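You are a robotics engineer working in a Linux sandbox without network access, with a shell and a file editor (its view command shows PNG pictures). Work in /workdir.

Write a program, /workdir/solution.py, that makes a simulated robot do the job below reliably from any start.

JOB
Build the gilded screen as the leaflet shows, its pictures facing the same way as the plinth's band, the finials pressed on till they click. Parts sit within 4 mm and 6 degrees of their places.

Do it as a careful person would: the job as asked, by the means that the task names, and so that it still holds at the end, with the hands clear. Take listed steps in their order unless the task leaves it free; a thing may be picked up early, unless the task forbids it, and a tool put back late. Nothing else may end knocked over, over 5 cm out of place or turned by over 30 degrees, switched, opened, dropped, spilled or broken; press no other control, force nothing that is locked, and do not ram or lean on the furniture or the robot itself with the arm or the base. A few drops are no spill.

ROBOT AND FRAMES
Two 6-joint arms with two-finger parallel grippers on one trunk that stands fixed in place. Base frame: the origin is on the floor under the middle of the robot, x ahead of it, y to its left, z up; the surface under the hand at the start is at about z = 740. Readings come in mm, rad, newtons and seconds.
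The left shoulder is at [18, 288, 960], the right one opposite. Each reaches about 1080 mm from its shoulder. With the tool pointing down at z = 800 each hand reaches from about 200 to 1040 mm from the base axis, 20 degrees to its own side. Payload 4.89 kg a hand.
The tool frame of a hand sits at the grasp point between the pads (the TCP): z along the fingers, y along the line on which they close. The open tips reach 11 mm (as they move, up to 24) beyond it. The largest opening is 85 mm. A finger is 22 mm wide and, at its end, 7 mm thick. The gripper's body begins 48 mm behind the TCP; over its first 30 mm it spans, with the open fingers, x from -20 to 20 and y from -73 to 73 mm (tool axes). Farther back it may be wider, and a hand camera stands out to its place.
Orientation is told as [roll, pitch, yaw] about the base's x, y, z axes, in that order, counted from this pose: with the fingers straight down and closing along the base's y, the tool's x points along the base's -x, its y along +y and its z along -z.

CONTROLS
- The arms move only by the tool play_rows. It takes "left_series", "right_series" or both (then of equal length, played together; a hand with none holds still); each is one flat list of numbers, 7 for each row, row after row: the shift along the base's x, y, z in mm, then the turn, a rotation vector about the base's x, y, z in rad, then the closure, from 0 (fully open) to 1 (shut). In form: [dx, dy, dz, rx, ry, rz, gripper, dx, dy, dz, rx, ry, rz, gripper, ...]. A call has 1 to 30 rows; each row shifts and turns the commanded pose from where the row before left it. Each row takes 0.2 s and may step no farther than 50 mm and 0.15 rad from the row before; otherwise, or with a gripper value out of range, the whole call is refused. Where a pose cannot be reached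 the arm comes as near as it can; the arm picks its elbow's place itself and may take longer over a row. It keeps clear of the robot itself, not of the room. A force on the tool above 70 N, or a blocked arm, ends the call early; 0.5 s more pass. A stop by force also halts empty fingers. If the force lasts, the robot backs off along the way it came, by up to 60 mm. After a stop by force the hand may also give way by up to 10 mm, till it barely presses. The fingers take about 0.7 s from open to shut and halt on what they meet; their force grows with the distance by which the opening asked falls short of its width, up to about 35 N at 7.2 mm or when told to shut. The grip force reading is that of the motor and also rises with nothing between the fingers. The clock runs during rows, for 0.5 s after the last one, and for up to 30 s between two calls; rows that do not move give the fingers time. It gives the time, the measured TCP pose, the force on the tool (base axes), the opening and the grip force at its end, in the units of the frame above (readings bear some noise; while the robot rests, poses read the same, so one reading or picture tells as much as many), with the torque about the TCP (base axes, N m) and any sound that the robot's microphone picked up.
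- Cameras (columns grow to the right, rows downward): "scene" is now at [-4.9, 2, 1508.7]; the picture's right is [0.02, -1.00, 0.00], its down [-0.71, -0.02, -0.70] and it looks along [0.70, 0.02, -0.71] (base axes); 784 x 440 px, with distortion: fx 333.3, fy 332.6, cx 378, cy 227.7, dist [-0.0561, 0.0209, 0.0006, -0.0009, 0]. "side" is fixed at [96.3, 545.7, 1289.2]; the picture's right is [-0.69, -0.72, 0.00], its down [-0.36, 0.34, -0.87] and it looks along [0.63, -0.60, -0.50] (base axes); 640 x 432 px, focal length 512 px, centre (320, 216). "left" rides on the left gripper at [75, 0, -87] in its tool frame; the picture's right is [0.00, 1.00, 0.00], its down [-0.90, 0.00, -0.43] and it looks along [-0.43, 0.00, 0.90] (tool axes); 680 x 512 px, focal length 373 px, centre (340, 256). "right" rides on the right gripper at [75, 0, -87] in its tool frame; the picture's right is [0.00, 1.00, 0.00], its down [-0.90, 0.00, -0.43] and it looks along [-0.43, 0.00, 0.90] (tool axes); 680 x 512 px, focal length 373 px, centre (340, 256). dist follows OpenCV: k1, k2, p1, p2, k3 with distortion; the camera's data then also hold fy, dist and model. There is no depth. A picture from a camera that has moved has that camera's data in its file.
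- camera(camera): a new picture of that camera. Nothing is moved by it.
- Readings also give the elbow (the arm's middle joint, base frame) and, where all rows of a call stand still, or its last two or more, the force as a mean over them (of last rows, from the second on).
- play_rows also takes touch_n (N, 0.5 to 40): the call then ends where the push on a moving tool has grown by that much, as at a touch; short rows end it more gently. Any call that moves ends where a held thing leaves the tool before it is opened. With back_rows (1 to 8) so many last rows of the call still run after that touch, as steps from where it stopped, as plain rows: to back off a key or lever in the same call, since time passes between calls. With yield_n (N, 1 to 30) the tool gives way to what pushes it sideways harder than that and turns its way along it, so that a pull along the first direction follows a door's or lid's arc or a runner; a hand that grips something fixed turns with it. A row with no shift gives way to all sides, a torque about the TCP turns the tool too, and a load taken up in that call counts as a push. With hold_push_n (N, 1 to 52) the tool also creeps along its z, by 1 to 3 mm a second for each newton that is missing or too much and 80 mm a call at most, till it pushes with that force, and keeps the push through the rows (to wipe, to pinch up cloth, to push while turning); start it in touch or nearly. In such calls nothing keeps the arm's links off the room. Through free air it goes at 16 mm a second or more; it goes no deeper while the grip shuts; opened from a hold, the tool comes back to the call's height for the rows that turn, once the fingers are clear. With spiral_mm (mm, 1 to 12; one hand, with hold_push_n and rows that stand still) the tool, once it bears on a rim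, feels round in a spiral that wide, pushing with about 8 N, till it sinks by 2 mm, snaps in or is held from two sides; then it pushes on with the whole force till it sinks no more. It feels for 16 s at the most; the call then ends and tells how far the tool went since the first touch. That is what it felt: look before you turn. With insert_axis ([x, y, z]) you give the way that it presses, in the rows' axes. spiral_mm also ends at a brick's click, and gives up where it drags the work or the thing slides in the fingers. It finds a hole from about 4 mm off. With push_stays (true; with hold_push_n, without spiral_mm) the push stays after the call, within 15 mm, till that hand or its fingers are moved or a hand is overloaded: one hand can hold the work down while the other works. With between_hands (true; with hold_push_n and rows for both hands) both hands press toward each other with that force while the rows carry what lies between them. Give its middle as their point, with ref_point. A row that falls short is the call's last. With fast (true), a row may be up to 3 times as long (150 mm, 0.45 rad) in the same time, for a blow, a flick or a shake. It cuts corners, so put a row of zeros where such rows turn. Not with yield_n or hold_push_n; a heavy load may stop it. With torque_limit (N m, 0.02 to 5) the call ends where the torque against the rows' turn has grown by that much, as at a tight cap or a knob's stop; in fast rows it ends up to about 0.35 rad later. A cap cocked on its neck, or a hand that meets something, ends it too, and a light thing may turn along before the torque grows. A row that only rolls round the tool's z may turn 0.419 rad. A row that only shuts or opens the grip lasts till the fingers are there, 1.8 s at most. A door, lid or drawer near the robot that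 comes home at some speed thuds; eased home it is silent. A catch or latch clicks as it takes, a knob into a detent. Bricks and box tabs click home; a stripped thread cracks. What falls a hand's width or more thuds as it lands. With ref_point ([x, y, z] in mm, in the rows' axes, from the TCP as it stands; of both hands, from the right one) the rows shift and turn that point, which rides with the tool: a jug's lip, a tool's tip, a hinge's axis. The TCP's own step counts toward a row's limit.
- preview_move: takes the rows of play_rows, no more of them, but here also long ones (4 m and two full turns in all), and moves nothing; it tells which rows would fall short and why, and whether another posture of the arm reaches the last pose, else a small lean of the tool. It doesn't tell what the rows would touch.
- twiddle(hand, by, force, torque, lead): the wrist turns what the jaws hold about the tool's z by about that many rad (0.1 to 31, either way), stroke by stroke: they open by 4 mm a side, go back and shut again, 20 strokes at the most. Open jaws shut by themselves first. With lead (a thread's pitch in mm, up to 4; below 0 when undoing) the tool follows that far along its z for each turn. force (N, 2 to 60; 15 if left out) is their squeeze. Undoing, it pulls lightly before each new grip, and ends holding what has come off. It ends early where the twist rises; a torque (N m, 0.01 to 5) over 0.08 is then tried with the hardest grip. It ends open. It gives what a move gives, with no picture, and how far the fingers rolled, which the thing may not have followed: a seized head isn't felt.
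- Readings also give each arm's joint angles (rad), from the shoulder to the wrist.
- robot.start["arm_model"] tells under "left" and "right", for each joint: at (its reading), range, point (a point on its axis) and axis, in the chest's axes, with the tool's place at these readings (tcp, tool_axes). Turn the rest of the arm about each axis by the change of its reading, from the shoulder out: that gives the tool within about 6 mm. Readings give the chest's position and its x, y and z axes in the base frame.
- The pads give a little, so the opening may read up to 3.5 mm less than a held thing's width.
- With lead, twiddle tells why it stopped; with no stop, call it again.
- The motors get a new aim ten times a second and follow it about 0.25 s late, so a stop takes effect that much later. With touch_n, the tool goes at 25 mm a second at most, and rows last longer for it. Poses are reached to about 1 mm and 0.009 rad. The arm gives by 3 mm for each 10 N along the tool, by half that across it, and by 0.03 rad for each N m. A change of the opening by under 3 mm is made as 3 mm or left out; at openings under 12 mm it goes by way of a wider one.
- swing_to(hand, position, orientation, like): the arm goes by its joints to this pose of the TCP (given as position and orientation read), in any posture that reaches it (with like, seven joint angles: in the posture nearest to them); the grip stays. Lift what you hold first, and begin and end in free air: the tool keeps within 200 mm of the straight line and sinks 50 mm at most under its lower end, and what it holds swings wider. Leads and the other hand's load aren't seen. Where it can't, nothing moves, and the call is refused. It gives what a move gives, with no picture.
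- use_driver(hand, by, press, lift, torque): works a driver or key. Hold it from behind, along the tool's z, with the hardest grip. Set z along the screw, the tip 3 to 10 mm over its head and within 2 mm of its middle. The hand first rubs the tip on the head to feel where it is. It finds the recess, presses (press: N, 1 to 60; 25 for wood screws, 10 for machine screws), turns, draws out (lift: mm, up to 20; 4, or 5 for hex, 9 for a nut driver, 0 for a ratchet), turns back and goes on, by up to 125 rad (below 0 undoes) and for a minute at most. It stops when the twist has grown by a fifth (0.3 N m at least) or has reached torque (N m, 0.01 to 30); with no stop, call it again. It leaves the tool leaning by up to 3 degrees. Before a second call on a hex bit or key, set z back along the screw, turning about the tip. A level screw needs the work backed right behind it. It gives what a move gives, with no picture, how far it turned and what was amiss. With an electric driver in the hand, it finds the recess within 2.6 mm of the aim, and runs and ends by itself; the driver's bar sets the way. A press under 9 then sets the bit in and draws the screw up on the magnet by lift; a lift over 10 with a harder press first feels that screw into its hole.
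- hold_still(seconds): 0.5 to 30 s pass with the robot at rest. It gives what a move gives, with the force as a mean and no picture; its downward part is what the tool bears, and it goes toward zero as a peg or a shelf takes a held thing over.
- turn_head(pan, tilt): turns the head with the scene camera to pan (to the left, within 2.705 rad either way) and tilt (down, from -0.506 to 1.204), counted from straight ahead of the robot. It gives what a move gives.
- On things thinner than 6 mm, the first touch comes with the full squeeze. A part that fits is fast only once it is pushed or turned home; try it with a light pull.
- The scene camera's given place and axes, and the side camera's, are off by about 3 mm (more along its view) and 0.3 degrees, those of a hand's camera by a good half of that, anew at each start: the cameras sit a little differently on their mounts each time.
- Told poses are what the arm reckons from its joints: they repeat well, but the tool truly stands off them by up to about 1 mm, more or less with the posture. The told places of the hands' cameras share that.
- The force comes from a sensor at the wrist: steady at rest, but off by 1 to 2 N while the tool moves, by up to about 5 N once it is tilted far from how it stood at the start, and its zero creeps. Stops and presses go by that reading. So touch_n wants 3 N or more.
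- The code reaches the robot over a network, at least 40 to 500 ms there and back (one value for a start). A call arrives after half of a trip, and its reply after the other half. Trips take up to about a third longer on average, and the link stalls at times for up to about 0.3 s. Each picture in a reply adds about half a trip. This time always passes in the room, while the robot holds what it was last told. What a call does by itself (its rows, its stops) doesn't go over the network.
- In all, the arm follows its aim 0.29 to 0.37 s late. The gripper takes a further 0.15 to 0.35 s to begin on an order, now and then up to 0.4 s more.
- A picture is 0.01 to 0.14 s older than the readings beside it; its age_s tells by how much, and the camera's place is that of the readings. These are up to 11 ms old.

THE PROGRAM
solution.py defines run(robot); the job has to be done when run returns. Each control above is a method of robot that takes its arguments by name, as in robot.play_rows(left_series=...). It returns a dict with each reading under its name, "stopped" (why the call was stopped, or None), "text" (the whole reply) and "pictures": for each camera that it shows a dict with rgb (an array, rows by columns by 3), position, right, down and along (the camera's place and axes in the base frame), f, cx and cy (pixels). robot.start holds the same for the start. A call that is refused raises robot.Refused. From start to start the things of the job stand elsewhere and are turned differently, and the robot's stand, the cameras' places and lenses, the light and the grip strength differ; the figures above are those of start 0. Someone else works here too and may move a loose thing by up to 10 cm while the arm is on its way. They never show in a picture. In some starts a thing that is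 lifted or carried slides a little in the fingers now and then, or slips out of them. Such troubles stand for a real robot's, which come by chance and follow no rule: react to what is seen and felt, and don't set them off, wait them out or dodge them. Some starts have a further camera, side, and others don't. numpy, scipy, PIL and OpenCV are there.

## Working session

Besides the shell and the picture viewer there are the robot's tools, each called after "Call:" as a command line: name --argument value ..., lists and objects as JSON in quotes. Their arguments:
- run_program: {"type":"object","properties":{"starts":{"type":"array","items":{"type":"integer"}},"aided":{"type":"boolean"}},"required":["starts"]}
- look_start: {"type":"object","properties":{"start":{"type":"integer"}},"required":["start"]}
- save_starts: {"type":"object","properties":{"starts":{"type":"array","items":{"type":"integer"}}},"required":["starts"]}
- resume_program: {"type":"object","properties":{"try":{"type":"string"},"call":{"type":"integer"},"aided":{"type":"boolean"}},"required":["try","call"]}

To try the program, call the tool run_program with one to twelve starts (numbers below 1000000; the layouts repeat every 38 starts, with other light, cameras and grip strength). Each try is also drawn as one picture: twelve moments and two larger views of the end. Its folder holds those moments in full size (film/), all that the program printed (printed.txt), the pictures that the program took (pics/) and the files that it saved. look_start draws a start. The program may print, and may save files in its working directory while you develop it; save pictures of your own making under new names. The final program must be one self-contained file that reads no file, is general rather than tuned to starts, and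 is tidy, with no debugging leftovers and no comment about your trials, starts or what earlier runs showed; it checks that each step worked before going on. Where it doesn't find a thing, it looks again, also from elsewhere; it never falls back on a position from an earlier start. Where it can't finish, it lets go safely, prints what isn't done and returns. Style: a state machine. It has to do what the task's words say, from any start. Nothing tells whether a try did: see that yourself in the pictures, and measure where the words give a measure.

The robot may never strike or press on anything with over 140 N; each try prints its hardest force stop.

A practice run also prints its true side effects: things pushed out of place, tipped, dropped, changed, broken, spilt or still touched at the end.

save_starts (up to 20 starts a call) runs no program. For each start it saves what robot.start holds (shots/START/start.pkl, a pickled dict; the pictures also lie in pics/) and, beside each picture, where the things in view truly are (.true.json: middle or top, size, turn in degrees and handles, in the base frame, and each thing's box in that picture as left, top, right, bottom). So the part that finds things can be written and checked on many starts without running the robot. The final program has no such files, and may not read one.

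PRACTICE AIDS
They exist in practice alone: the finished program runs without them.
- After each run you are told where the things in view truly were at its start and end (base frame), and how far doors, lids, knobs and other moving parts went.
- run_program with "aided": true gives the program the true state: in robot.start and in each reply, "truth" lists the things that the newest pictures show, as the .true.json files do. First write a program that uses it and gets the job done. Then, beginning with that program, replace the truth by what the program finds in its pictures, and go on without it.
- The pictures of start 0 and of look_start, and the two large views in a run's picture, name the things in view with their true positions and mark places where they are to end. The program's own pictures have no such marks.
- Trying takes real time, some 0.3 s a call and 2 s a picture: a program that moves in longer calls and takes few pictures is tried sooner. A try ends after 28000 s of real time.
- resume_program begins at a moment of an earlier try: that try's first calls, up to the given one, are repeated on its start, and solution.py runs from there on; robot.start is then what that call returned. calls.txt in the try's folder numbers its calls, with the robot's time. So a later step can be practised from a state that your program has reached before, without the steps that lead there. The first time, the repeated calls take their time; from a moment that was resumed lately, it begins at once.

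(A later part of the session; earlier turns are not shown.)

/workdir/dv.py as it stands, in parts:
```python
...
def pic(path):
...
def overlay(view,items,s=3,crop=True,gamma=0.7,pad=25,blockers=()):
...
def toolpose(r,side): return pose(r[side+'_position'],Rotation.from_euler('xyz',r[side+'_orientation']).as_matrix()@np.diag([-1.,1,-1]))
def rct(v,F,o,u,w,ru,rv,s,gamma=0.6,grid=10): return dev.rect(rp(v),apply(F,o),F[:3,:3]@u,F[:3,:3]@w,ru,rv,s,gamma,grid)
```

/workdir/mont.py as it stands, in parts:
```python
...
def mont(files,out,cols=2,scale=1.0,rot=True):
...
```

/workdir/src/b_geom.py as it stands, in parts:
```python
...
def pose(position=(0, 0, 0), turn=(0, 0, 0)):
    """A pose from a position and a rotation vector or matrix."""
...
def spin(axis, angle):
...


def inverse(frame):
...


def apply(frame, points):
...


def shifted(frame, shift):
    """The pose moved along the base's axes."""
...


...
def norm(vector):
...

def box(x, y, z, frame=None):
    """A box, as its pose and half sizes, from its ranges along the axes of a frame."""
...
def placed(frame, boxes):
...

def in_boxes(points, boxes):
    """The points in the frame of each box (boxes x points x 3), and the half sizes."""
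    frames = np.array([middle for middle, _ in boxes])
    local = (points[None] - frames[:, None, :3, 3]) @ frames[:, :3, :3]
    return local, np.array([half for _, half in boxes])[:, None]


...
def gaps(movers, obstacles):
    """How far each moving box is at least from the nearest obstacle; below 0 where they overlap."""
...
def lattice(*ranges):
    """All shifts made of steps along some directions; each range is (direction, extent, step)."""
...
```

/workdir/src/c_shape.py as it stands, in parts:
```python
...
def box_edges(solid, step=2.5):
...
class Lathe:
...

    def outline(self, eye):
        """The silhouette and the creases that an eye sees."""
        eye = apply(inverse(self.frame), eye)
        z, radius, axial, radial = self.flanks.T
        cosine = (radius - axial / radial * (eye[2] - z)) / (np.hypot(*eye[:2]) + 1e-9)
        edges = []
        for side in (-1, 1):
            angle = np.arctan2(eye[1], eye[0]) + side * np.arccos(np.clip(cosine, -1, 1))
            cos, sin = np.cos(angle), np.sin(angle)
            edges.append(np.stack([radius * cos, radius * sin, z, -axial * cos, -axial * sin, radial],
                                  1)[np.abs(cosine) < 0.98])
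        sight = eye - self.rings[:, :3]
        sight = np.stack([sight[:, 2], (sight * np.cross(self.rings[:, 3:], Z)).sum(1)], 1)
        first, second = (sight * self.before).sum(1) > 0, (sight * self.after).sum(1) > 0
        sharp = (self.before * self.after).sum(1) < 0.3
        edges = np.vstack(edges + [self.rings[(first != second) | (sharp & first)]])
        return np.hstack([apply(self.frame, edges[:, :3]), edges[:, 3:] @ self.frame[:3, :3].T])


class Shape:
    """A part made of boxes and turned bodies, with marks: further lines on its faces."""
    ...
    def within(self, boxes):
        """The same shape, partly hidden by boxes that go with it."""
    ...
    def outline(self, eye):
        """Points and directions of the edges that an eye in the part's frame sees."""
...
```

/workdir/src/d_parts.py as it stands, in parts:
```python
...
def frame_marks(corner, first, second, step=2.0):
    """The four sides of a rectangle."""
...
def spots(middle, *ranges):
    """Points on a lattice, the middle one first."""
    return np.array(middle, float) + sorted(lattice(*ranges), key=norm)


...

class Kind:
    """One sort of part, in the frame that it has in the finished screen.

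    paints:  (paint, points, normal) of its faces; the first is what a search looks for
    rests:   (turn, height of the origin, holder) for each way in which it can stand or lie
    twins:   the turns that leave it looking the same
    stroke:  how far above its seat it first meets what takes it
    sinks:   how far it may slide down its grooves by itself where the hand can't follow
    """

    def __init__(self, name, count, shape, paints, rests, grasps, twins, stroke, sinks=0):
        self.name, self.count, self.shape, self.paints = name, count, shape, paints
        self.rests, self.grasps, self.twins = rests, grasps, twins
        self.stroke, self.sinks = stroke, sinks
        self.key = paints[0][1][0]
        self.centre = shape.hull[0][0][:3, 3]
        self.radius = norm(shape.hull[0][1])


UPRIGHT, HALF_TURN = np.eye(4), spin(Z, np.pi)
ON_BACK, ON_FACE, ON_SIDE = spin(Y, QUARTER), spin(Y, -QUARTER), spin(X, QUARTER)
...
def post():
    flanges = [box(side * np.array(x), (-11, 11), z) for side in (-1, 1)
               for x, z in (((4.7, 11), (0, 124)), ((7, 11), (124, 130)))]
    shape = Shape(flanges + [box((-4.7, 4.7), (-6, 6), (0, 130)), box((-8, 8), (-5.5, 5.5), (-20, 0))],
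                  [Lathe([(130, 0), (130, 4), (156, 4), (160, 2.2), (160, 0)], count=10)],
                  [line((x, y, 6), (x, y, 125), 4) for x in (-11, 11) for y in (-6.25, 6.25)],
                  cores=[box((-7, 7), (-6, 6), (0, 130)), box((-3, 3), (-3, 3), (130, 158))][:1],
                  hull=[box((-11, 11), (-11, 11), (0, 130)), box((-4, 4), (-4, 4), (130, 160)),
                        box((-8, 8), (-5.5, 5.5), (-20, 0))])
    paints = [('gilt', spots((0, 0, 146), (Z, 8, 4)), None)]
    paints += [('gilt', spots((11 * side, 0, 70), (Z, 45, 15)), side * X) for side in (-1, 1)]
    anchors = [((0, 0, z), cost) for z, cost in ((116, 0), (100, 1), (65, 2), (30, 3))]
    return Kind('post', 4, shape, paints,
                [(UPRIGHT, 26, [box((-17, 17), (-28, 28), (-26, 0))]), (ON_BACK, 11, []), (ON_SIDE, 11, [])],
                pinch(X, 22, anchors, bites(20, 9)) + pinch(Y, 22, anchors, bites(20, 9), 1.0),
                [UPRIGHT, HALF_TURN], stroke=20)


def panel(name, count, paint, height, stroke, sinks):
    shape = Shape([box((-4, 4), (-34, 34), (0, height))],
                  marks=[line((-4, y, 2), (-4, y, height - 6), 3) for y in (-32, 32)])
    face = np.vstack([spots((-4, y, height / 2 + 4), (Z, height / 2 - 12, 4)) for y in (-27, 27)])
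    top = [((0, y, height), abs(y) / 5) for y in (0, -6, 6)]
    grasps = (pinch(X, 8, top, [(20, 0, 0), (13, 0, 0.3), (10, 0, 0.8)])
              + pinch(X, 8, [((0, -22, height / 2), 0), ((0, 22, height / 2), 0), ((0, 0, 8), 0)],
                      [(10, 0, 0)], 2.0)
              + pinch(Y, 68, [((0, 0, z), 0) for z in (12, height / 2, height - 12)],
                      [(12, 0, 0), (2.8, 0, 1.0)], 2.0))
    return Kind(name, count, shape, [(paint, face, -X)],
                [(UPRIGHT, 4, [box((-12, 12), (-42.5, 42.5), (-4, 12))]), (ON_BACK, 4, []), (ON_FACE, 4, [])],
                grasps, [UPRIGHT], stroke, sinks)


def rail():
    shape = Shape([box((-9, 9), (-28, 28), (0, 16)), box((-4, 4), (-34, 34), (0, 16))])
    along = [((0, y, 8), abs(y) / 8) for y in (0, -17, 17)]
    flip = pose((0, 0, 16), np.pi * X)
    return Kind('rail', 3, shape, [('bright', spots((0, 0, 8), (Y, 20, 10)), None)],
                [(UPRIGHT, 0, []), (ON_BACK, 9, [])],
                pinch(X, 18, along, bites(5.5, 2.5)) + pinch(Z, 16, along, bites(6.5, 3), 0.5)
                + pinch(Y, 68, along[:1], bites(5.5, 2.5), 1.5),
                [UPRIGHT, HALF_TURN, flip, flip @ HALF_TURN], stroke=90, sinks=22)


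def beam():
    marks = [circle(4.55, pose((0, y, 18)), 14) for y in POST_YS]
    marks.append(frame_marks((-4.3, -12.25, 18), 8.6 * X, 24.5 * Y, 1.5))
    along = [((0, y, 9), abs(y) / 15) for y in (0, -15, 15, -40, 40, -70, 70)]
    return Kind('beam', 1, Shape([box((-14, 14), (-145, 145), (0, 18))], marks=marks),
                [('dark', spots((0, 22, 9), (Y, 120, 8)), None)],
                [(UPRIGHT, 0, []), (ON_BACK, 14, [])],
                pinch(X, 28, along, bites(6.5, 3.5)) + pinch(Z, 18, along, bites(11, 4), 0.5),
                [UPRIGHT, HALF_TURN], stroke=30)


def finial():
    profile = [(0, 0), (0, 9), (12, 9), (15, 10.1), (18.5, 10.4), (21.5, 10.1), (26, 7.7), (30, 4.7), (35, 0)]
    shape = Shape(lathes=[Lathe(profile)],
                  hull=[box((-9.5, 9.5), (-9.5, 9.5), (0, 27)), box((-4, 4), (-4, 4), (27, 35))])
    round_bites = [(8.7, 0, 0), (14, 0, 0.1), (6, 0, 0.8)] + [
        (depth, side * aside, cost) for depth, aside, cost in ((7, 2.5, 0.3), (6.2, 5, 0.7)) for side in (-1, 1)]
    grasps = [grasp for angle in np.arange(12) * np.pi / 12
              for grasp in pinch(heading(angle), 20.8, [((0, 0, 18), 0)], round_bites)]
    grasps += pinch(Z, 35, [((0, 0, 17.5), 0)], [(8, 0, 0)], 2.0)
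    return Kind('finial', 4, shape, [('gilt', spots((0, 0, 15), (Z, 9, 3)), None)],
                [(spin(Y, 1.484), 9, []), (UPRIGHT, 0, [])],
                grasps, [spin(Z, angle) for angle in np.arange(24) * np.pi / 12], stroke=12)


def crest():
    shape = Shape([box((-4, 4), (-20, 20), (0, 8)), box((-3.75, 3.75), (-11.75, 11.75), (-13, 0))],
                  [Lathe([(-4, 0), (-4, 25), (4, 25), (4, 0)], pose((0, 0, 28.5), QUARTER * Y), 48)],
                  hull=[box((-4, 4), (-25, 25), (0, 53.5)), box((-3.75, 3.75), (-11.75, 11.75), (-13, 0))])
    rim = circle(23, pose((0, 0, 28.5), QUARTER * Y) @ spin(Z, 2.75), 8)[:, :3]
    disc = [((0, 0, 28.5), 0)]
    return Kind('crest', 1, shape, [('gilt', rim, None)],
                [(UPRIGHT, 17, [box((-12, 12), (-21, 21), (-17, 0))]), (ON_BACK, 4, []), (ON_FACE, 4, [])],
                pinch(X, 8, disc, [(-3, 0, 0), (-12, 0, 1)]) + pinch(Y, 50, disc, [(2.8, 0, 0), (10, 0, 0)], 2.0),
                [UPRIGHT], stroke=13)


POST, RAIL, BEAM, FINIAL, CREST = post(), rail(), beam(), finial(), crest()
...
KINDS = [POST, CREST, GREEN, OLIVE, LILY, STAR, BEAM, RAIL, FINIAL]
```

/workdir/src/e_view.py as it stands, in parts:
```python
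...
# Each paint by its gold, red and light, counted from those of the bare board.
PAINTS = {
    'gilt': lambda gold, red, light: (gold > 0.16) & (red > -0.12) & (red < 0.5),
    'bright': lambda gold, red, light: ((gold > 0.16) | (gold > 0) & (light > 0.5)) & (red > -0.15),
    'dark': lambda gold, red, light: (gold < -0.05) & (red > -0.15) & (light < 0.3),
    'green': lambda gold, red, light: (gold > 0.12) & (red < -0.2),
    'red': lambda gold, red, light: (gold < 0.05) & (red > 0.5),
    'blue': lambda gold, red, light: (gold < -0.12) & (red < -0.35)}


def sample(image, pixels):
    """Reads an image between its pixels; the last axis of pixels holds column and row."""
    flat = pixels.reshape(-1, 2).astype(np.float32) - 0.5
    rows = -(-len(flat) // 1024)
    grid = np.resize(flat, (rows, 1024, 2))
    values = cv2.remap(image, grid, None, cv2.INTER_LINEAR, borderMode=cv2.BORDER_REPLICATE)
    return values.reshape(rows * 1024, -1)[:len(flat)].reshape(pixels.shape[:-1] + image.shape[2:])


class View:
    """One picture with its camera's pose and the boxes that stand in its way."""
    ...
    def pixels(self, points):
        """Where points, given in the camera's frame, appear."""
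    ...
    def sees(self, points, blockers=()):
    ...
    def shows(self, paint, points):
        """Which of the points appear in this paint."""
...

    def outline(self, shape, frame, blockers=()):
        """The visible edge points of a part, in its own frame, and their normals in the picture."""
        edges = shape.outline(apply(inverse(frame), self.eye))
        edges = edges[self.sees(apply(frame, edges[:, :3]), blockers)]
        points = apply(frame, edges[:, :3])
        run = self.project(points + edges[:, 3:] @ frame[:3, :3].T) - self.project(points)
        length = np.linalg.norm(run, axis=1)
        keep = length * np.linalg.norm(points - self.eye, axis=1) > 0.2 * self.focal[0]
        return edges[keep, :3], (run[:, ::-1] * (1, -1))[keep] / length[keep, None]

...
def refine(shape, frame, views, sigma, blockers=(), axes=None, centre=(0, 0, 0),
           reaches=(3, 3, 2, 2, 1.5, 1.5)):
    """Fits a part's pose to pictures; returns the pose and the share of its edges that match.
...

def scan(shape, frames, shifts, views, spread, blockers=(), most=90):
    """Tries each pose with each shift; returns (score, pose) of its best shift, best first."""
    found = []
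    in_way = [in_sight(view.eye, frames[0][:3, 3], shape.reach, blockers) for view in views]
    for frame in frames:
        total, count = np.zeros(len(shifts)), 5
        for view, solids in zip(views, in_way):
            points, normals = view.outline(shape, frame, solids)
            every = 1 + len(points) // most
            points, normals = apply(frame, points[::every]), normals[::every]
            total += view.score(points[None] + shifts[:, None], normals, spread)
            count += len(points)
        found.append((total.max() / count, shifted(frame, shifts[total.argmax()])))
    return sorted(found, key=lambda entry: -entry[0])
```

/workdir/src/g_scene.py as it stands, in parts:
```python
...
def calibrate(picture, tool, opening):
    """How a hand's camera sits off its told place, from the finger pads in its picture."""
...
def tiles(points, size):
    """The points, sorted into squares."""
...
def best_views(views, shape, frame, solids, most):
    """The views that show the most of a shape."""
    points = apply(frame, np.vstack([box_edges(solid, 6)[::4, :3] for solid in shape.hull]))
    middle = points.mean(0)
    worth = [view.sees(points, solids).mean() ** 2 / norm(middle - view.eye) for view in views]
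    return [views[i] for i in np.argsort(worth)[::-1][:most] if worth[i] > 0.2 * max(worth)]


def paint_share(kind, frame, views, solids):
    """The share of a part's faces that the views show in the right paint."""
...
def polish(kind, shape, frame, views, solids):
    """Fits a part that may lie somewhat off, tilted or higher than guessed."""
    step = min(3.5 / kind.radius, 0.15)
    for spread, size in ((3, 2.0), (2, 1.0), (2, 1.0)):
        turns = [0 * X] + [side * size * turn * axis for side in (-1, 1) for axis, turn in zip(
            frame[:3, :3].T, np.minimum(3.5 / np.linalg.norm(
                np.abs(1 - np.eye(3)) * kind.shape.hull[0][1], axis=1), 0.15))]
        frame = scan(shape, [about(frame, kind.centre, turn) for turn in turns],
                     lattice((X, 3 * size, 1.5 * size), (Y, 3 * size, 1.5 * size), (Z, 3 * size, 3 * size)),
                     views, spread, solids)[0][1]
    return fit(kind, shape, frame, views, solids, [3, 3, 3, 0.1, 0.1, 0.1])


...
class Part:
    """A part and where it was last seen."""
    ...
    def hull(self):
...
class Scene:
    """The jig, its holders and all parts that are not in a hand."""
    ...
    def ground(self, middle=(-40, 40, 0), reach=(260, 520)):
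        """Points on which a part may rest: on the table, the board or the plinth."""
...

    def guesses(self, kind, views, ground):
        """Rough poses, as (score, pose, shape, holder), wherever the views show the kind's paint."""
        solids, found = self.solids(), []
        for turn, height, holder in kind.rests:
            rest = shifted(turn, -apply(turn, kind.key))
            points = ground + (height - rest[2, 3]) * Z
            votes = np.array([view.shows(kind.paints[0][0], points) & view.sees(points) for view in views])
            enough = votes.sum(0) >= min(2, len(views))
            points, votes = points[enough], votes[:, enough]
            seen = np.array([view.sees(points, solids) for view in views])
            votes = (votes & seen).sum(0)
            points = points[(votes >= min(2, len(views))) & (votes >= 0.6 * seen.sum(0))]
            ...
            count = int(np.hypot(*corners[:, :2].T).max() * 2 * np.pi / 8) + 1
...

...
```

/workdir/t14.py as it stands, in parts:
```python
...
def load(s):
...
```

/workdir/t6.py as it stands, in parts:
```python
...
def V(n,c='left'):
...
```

```bash
cd /workdir && python - <<'E'
p='/workdir/src/e_view.py'; s=open(p).read()
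i=s.index("PAINTS = {"); j=s.index("def sample(")
s=s[:i]+'''PAINTS = {
    'gilt': lambda gold, red, light: (gold > 0.16) & (red > -0.12) & (red < 0.45),
    'pale': lambda gold, red, light: (gold > 0.05) & (red > -0.12) & (red < 0.11),
    'shiny': lambda gold, red, light: ((gold > 0.16) | (gold > 0.04) & (light > 0.2)) & (abs(red) < 0.3),
    'dark': lambda gold, red, light: (gold < -0.05) & (gold > -0.3) & (red > -0.06) & (light < 0.2),
    'green': lambda gold, red, light: (gold > 0.15) & (red < -0.15),
    'red': lambda gold, red, light: (gold < -0.15) & (red > 0.45),
    'blue': lambda gold, red, light: (gold < -0.17) & (red < 0.02)}


'''+s[j:]
s=s.replace('''    def outline(self, shape, frame, blockers=()):
        """The visible edge points of a part, in its own frame, and their normals in the picture."""
        edges = shape.outline(apply(inverse(frame), self.eye))''','''    def outline(self, shape, frame, blockers=(), every=1):
        """The visible edge points of a part, in its own frame, and their normals in the picture."""
        edges = shape.outline(apply(inverse(frame), self.eye), every)''')
s=s.replace('''            points, normals = view.outline(shape, frame, solids)
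            every = 1 + len(points) // most
            points, normals = apply(frame, points[::every]), normals[::every]
            total += view.score(points[None] + shifts[:, None], normals, spread)''','''            points, normals = view.outline(shape, frame, solids, 1 + len(shape.edges) // most)
            total += view.score(apply(frame, points)[None] + shifts[:, None], normals, spread)''')
s=s.replace("spread, blockers=(), most=90):","spread, blockers=(), most=200):")
open(p,'w').write(s)
p='/workdir/src/c_shape.py'; s=open(p).read()
s=s.replace('''    def outline(self, eye):
        """Points and directions of the edges that an eye in the part's frame sees."""
        edges = np.vstack([self.edges] + [lathe.outline(eye) for lathe in self.lathes])''','''    def outline(self, eye, every=1):
        """Points and directions of the edges that an eye in the part's frame sees."""
        edges = np.vstack([self.edges] + [lathe.outline(eye) for lathe in self.lathes])[::every]''')
open(p,'w').write(s)
p='/workdir/src/d_parts.py'; s=open(p).read()
s=s.replace('''class Kind:''','''class Rest:
    """A way in which a part stands or lies, with a point of it that then shows a telling paint."""

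    def __init__(self, turn, height, paint, key, holder=()):
        self.frame = shifted(turn, -apply(turn, key))
        self.key_height = height - self.frame[2, 3]
        self.paint, self.holder = paint, list(holder)


class Kind:''')
s=s.replace('''    paints:  (paint, points, normal) of its faces; the first is what a search looks for
    rests:   (turn, height of the origin, holder) for each way in which it can stand or lie
''','''    paints:  (paint, points, normal) of its faces
    rests:   the ways in which it can stand or lie, the usual one first
''')
s=s.replace("        self.key = paints[0][1][0]\n","")
s=s.replace('''                [(UPRIGHT, 26, [box((-17, 17), (-28, 28), (-26, 0))]), (ON_BACK, 11, []), (ON_SIDE, 11, [])],
''','''                [Rest(UPRIGHT, 26, 'gilt', (-11, 0, 45), [box((-17, 17), (-28, 28), (-26, 0))]),
                 Rest(ON_BACK, 11, 'gilt', (0, 0, 146)), Rest(ON_SIDE, 11, 'gilt', (0, 0, 146))],
''')
s=s.replace('''    return Kind(name, count, shape, [(paint, face, -X)],
                [(UPRIGHT, 4, [box((-12, 12), (-42.5, 42.5), (-4, 12))]), (ON_BACK, 4, []), (ON_FACE, 4, [])],
''','''    key = (-4, 24, height - 13)
    return Kind(name, count, shape, [(paint, face, -X), ('pale', face * (-1, 1, 1), X)],
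                [Rest(UPRIGHT, 4, paint, key, [box((-12, 12), (-42.5, 42.5), (-4, 12))]),
                 Rest(ON_BACK, 4, paint, key), Rest(ON_FACE, 4, 'pale', (4, 0, height / 2))],
''')
s=s.replace('''[('bright', spots((0, 0, 8), (Y, 20, 10)), None)],
                [(UPRIGHT, 0, []), (ON_BACK, 9, [])],''','''[('shiny', spots((0, 0, 8), (Y, 20, 10)), None)],
                [Rest(UPRIGHT, 0, 'shiny', (0, 0, 8)), Rest(ON_BACK, 9, 'shiny', (0, 0, 8))],''')
s=s.replace('''[('dark', spots((0, 22, 9), (Y, 120, 8)), None)],
                [(UPRIGHT, 0, []), (ON_BACK, 14, [])],''','''
                [('dark', spots((0, 0, 9) + 9 * side * Z, (X, 9, 9), (Y, 120, 30)), side * Z) for side in (-1, 1)],
                [Rest(UPRIGHT, 0, 'dark', (0, 22, 18)), Rest(ON_BACK, 14, 'gilt', (-14, 0, 9))],'''[1:].lstrip())
s=s.replace("[(spin(Y, 1.484), 9, []), (UPRIGHT, 0, [])],","[Rest(spin(Y, 1.484), 9, 'gilt', (0, 0, 15)), Rest(UPRIGHT, 0, 'gilt', (0, 0, 15))],")
s=s.replace("[(UPRIGHT, 17, [box((-12, 12), (-21, 21), (-17, 0))]), (ON_BACK, 4, []), (ON_FACE, 4, [])],","""[Rest(UPRIGHT, 17, 'gilt', (0, 0, 51), [box((-12, 12), (-21, 21), (-17, 0))]),
                 Rest(ON_BACK, 4, 'gilt', (0, 0, 51)), Rest(ON_FACE, 4, 'gilt', (0, 0, 51))],""")
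s=s.replace(" @ spin(Z, 2.75), 8)",", 8)")
s=s.replace('''    """Points on a lattice, the middle one first."""
    return np.array(middle, float) + sorted(lattice(*ranges), key=norm)''','''    return np.array(middle, float) + lattice(*ranges)''')
s=s.replace('''                  cores=[box((-7, 7), (-6, 6), (0, 130)), box((-3, 3), (-3, 3), (130, 158))][:1],
''','')
open(p,'w').write(s)
p='/workdir/src/g_scene.py'; s=open(p).read()
s=s[:s.index("    def guesses(")]+'''    def guesses(self, kind, rest, views, ground):
        """Rough poses, as (score, pose), wherever the views show the telling paint."""
        solids, least = self.solids(), min(2, len(views))
        points = ground + rest.key_height * Z
        votes = np.array([view.shows(rest.paint, points) & view.sees(points) for view in views])
        points, votes = points[votes.sum(0) >= least], votes[:, votes.sum(0) >= least]
        seen = np.array([view.sees(points, solids) for view in views])
        votes = (votes & seen).sum(0)
        points = points[(votes >= least) & (votes >= 0.45 * seen.sum(0))]
        shape = kind.shape.within(rest.holder)
        reach = np.hypot(*apply(rest.frame, corners(shape.hull))[:, :2].T).max()
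        yaws = np.linspace(-np.pi, np.pi, int(reach * 0.8) + 1, endpoint=False)
        found = []
        for tile in tiles(points, 45):
            if len(tile) > 2:
                middle = tile.mean(0)
                frames = [pose(middle, yaw * Z) @ rest.frame for yaw in yaws]
                near = best_views(views, shape, frames[0], solids, 3)
                found += scan(shape, frames, tile - middle, near, 3, solids, 100)[:2]
        return sorted(found, key=lambda guess: -guess[0])

    def is_free(self, part):
        return gaps(part.hull[:1], self.solids()).min() > -3.5

    def search(self, kind, views, ground, wanted):
        """Adds so many parts of a kind, or as many as the views show beside the known ones."""
        fits = []
        for rest in kind.rests:
            shape, tried = kind.shape.within(rest.holder), []
            for score, frame in self.guesses(kind, rest, views, ground):
                centre = apply(frame, kind.centre)
                if score < 0.45 or len(tried) > 6 + 4 * wanted:
                    break
                if sum(norm(centre - other) < 12 for other in tried) < 2:
                    tried.append(centre)
                    near = best_views(views, shape, frame, self.solids(), 4)
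                    frame, quality = polish(kind, shape, frame, near, self.solids())
                    if not paint_share(kind, frame, near, self.solids()) < 0.6:
                        fits.append((quality, Part(kind, frame), rest))
            fits.sort(key=lambda entry: -entry[0])
            chosen = []
            for quality, part, how in fits:
                if len(chosen) < wanted and quality > 0.4 and self.is_free(part) and all(
                        gaps(part.hull[:1], other.hull[:1]).min() > -3.5 for _, other, _ in chosen):
                    chosen.append((quality, part, how))
            if len(chosen) == wanted and chosen[-1][0] > 0.55 and (rest.holder or kind is BEAM):
                break
        for _, part, how in chosen:
            self.parts.append(part)
            self.holders += placed(part.pose, how.holder)
        return chosen, fits
'''
s=s.replace("points = apply(frame, np.vstack([box_edges(solid, 6)[::4, :3] for solid in shape.hull]))","points = apply(frame, np.vstack([corners(shape.hull), shape.hull[0][0][:3, 3]]))")
s=s.replace("    step = min(3.5 / kind.radius, 0.15)\n","")
open(p,'w').write(s)
p='/workdir/src/b_geom.py'; s=open(p).read()
s=s.replace('''def in_boxes(''','''def corners(boxes):
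    signs = np.array(list(itertools.product((-1, 1), repeat=3)))
    return np.vstack([apply(middle, signs * half) for middle, half in boxes])


def in_boxes(''')
open(p,'w').write(s)
p='/workdir/src/e_view.py'; s=open(p).read()
s=s.replace('''    flat = pixels.reshape(-1, 2).astype(np.float32) - 0.5
    rows = -(-len(flat) // 1024)''','''    flat = pixels.reshape(-1, 2).astype(np.float32) - 0.5
    rows = len(flat) // 1024 + 1''')
open(p,'w').write(s)
E
cat > t15.py <<'E'
from t14 import *
NM={'grooved post':'post','short green panel':'green panel','gilded rail':'rail','top beam':'beam','sun crest':'crest','acorn finial':'finial'}
MID={'post':70,'crest':20,'finial':17.5}
def go(s):
    vs,jig,q,o,T,m=load(s); sc=Scene(jig); g=sc.ground()
    out=f'{s}:'
    for k in KINDS:
        t=time.time(); ch,fits=sc.search(k,vs,g,k.count); tr=np.array([t['centre'] for t in T if NM.get(t['name'],t['name'])==k.name]+[[0,0,0]])
        d=[np.linalg.norm(tr-apply(p.pose,(0,0,MID.get(k.name,k.centre[2]))),axis=1).min() for q,p,r in ch]
        rej=[q for q,p,r in fits if sc.is_free(p)]
        out+=f" {k.name[:2]}{'' if len(ch)==k.count else '!%d'%len(ch)} q{100*min([q for q,_,_ in ch]+[1]):.0f}/{100*max(rej+[0]):.0f} d{(min if k is FINIAL else max)(d or [0]):.1f} {time.time()-t:.0f}s|"
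    pickle.dump((jig,[(p.kind.name,p.pose) for p in sc.parts]),open(f'v/found{s}.pkl','wb'))
    return out
if __name__=='__main__':
    from multiprocessing import Pool
    cv2.setNumThreads(1)
    for o in Pool(2).imap(go,[int(a) for a in sys.argv[1:]]): print(o)
E
OMP_NUM_THREADS=1 python t15.py 1 4 7 10 13 20 25 37 2 3 5 6
```

```text
1: po q76/0 d0.7 3s| cr q52/0 d2.5 8s| gr q64/0 d341.7 1s| ol!0 q100/32 d0.0 7s| li q54/32 d3.0 4s| st q55/40 d1.8 4s| be q71/0 d2.0 12s| ra q57/51 d12.8 5s| fi q77/41 d1.8 3s|
4: po q73/0 d1.3 3s| cr q57/0 d1.5 2s| gr q55/0 d355.4 1s| ol q60/0 d2.2 1s| li q60/0 d2.7 0s| st q57/0 d1.8 0s| be q65/0 d1.8 15s| ra q69/32 d2.3 5s| fi q63/0 d1.8 3s|
7: po q65/0 d0.9 3s| cr q48/0 d1.4 7s| gr q64/55 d15.7 1s| ol q63/0 d0.9 1s| li q52/0 d2.3 4s| st q67/0 d1.3 0s| be q69/0 d1.0 13s| ra q64/56 d2.4 4s| fi q61/0 d1.3 2s|
10: po q73/0 d0.8 3s| cr q56/0 d1.8 2s| gr q59/0 d390.7 1s| ol q62/0 d0.7 1s| li q55/0 d1.5 1s| st q61/0 d0.9 1s| be q69/0 d1.3 12s| ra q45/31 d455.8 4s| fi q78/62 d0.8 3s|
13: po q65/0 d1.0 3s| cr q53/41 d1.2 7s| gr q53/40 d378.9 5s| ol q65/0 d1.9 2s| li q52/0 d1.1 4s| st q65/0 d2.0 1s| be q71/0 d1.5 11s| ra q62/51 d2.0 4s| fi q59/0 d1.3 2s|
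20: po q67/0 d1.3 3s| cr q54/53 d1.9 7s| gr q62/0 d326.4 1s| ol q66/32 d3.2 1s| li q45/0 d1.9 5s| st q57/0 d1.5 1s| be q71/0 d0.8 12s| ra q67/53 d1.6 4s| fi q60/0 d0.8 2s|
25: po q63/0 d1.2 3s| cr q59/47 d1.5 2s| gr q46/0 d448.4 6s| ol q72/0 d1.4 1s| li q58/0 d1.7 1s| st q68/0 d1.5 1s| be q75/0 d1.0 13s| ra q62/50 d6.3 4s| fi q62/0 d1.7 2s|
37: po q75/0 d0.9 3s| cr q57/43 d770.4 2s| gr q57/50 d390.9 1s| ol q57/0 d1.1 2s| li q45/0 d0.7 5s| st q60/0 d1.1 0s| be q64/0 d0.7 13s| ra!2 q54/38 d14.7 4s| fi q79/52 d2.0 3s|
2: po q61/0 d1.0 3s| cr q52/41 d1.7 8s| gr q52/0 d390.8 6s| ol q62/0 d2.4 2s| li q49/0 d1.5 4s| st q57/0 d0.4 1s| be q65/0 d2.3 14s| ra q70/48 d1.8 5s| fi q64/27 d1.5 3s|
3: po q72/0 d1.0 3s| cr q56/0 d1.9 2s| gr q59/0 d410.2 1s| ol q67/0 d0.7 1s| li q54/0 d1.0 5s| st q68/0 d0.5 0s| be q73/0 d1.1 14s| ra q60/54 d523.0 4s| fi q72/63 d0.5 3s|
5: po q68/0 d1.2 3s| cr q54/0 d1.5 8s| gr q56/0 d391.6 1s| ol!0 q100/39 d0.0 7s| li q52/39 d1.7 5s| st q61/0 d0.9 1s| be q72/0 d2.2 13s| ra q63/58 d4.8 4s| fi q70/46 d1.3 3s|
6: po q70/0 d1.4 3s| cr q45/0 d2.5 8s| gr q50/37 d363.1 6s| ol q59/0 d1.6 1s| li q42/0 d1.7 5s| st q52/0 d1.0 5s| be q75/0 d1.8 13s| ra q42/0 d25.2 4s| fi q61/54 d1.1 2s|
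```

```bash
cd /workdir && cat > t17.py <<'E'
from t15 import *
K={k.name:k for k in KINDS}
ims=[]
for s,idx in ((1,(6,8,9)),(20,(6,7,9))):
    vs,jig,q,o,T,m=load(s); _,F=pickle.load(open(f'v/found{s}.pkl','rb'))
    P=[Part(K[n],f) for n,f in F]; P=[p for p in P if 'panel' in p.kind.name or p.kind is CREST]
    print([(p.kind.name[:2],np.round(apply(inverse(jig),p.centre)).tolist()) for p in P])
    P=[p for p in P if apply(inverse(jig),p.centre)[1]<-180]
    for i in idx:
        im=overlay(vs[i],[(p.kind.shape.within(p.kind.rests[0].holder),p.pose) for p in P],3,pad=12,blockers=[(f,h-.3) for p in P for f,h in p.hull])
        ims.append(im)
mont(ims,'v/a.png',3,1,True)
E
python t17.py
```

```text
[('cr', [-77.0, -345.0, 17.0]), ('gr', [-17.0, -346.0, -1.0]), ('gr', [39.0, -346.0, -1.0]), ('gr', [192.0, 23.0, -31.0]), ('li', [94.0, -346.0, 15.0]), ('st', [93.0, -246.0, 13.0])]
[('cr', [-74.0, -345.0, 12.0]), ('gr', [-15.0, -345.0, -5.0]), ('gr', [182.0, 14.0, -23.0]), ('gr', [42.0, -344.0, -4.0]), ('ol', [40.0, -245.0, 13.0]), ('li', [96.0, -346.0, 10.0]), ('st', [95.0, -245.0, 11.0])]
```

View /workdir/v/a.png

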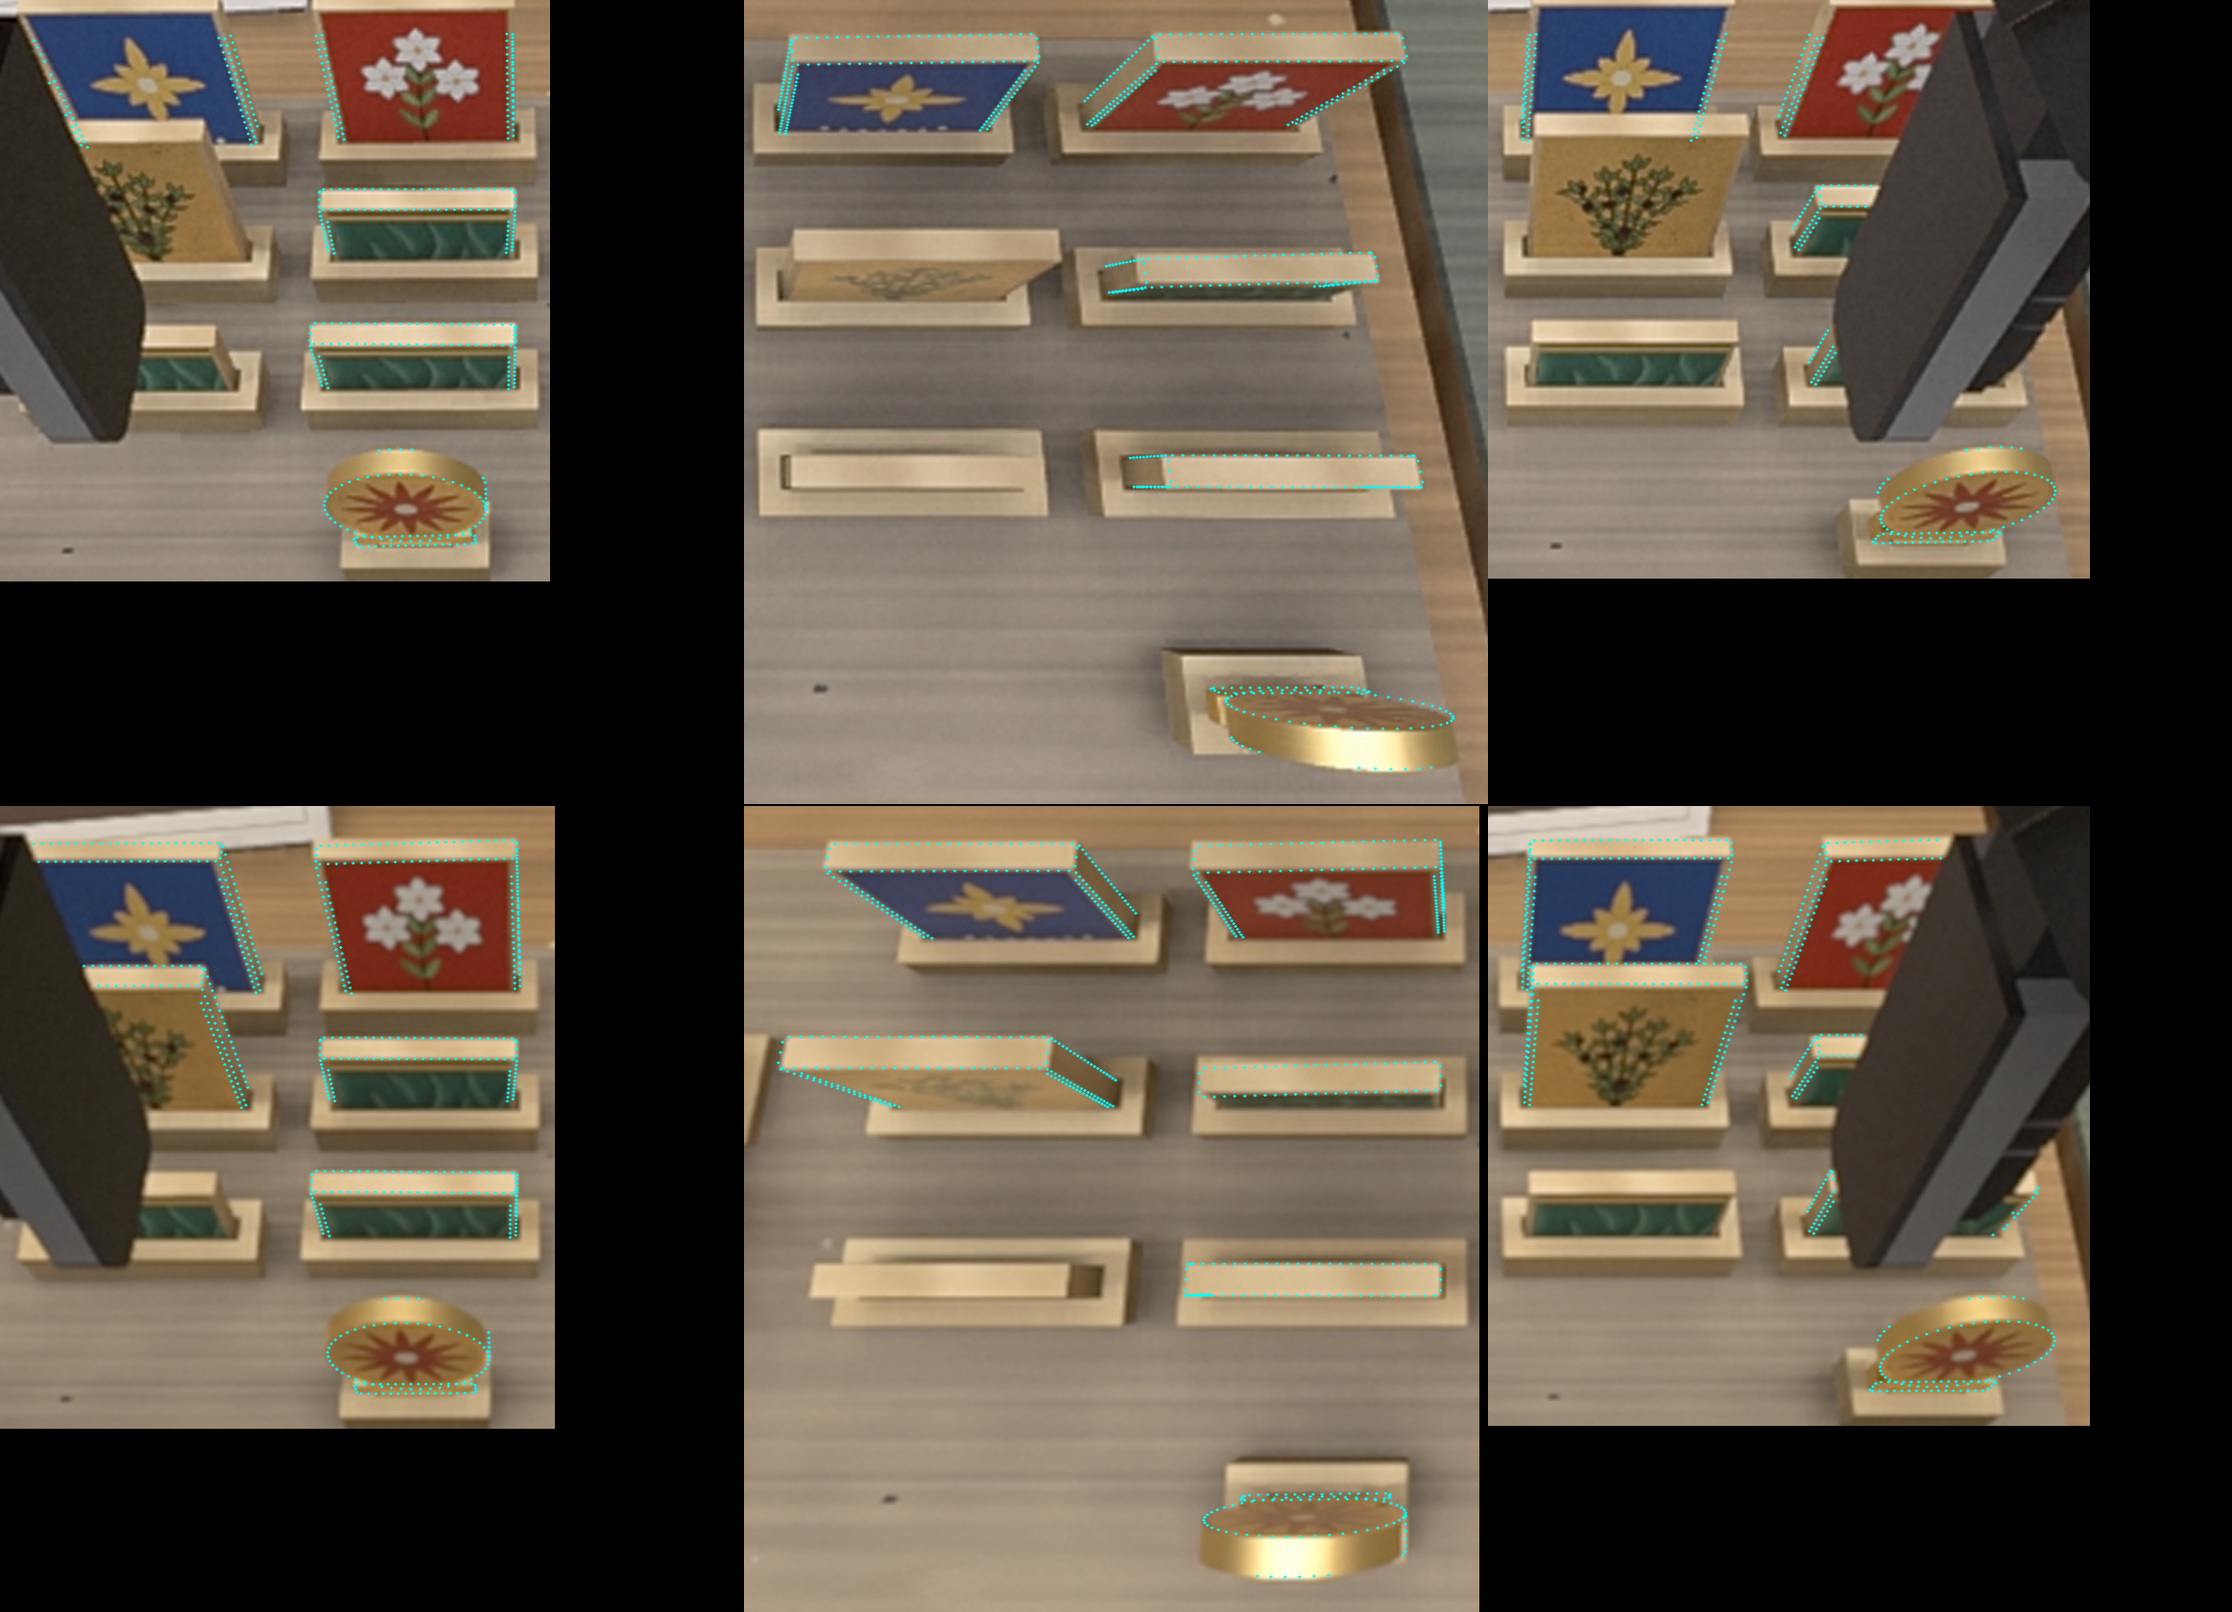

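```bash
cd /workdir && cat > t18.py <<'E'
from t15 import *
def leaf(W,H): return Shape(marks=[frame_marks((0,-W/2,0),W*Y,H*Z,8)],hull=[box((0,1),(-W/2,W/2),(0,H))])
ims=[]
for s in (1,13,4):
    vs,jig,q,o,T,m=load(s); st=pickle.load(open(f'shots/{s}/start.pkl','rb'))
    sv=View(pic(sorted(glob.glob(f'runs/006_start{s}/pics/*scene.png'))[-1])); V=vs+[sv]+([View(st['pictures']['side'])] if 'side' in st['pictures'] else [])
    best=[]
    for W in (340,360,380,400,420):
      for lean in (.3,.4,.5,.6):
        H=W*.75
        fr=[jig@pose((160,0,TABLE_TOP),a*Z)@spin(Y,lean) for a in np.arange(-.15,.16,.05)]
        r=scan(leaf(W,H),fr,lattice((X,40,5),(Y,130,5)),V,4)[0]; best.append((r[0],W,H,lean,r[1]))
    sc,W,H,lean,f=max(best,key=lambda b:b[0]); print(sc,W,H,lean)
    for it in range(2):
        res=[]
        for dW,dH in itertools.product((-10,-4,0,4,10),(-30,-15,-5,0,5,15,30)) if it==0 else itertools.product((-2,0,2),(-4,-2,0,2,4)):
            f2,q=refine(leaf(W+dW,H+dH),f,V,[10,10,5,.02,.1,.05],reaches=(8,6,4,3,2)); res.append((q,W+dW,H+dH,f2))
        q,W,H,f=max(res,key=lambda b:b[0])
    r=inverse(jig)@f; print(q,W,H,np.round(r[:3,3],1),np.round(Rotation.from_matrix(r[:3,:3]).as_euler('xyz'),3))
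    ims+=[overlay(v,[(leaf(W,H),f)],1,crop=False)[:432,:640] for v in (V[-1],vs[5],vs[8])]
mont(ims,'v/a.png',3,.8,False)
E
python t18.py
```

```text
0.8545973146137303 420 315.0 0.6
0.6770318157050113 420 300.0 [171.9 -86.5 -33.4] [-0.012  0.543  0.047]
0.8830878121512277 400 300.0 0.5
0.6515813802491984 404 270.0 [183.  -27.3 -35.1] [-0.001  0.538  0.091]
0.8755462784294843 400 300.0 0.5
0.5235909475293067 400 293.0 [161.1 -44.7 -38.3] [-0.008  0.449 -0.049]
```

View /workdir/v/a.png

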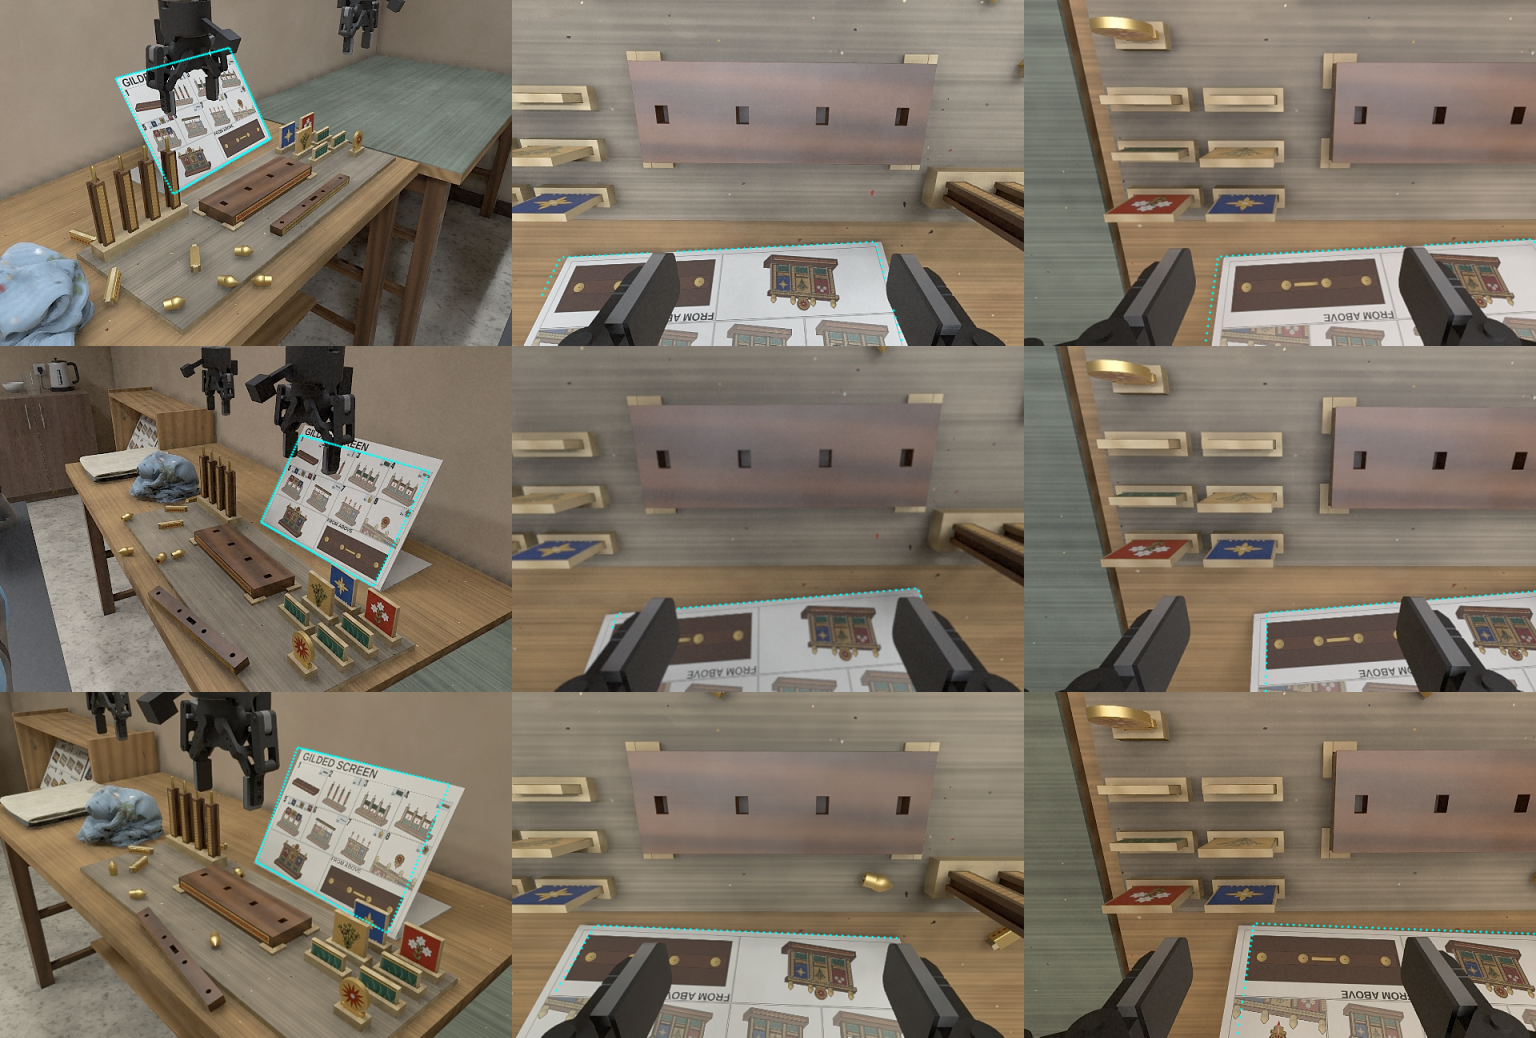

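```bash
cd /workdir && cat > t19.py <<'E'
from t6 import *
v=V('005_start0/rail1'); v0=V('005_start0/rail0'); v2=V('005_start0/rail2')
f=pose((659,238,752),Z*np.radians(178+90))
f,q=refine(RAIL.shape,f,[v,v0,v2],[3,3,1,.01,.01,.05],reaches=(8,6,4,3,2,2)); print(q)
s=np.sign((v.eye-f[:3,3])@f[:3,0])
a=rct(v,f,(9*s,0,0),Y,Z,(-36,36),(-3,19),11,0.7,4)
b=rct(v0,f,(0,0,16),Y,X,(-36,36),(-11,11),11,0.7,4)
import t5
st=pickle.load(open('shots/0/start.pkl','rb')); c=calibrate(st['pictures']['right'],toolpose(st,'right'),85.2)
vs=[View(pic('runs/004_start0/d%d.pkl'%i),c) for i in (0,1)]
f,q=refine(GREEN.shape.within(GREEN.rests[0].holder),pose((699,-290,756)),vs,[3,3,1,.01,.01,.02],reaches=(6,4,3,2,2)); print(q,f[:3,3])
c_=rct(vs[1],f,(-4,0,0),Y,Z,(-36,36),(8,44),11,0.7,4)
f,q=refine(LILY.shape.within(GREEN.rests[0].holder),pose((809,-390,756)),vs,[3,3,1,.01,.01,.02],reaches=(6,4,3,2,2)); print(q,f[:3,3])
d=rct(vs[1],f,(-4,0,0),Y,Z,(-36,36),(40,76),11,0.7,4)
cv2.imwrite('v/a.png',np.vstack([np.hstack([a,b]),np.hstack([c_,d])]))
E
python t19.py
```

```text
0.5019552487657946
0.7136605690975186 [ 699.96449941 -291.08740854  757.47034699]
0.598928176248644 [ 810.89073584 -391.24146461  756.57689481]
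```

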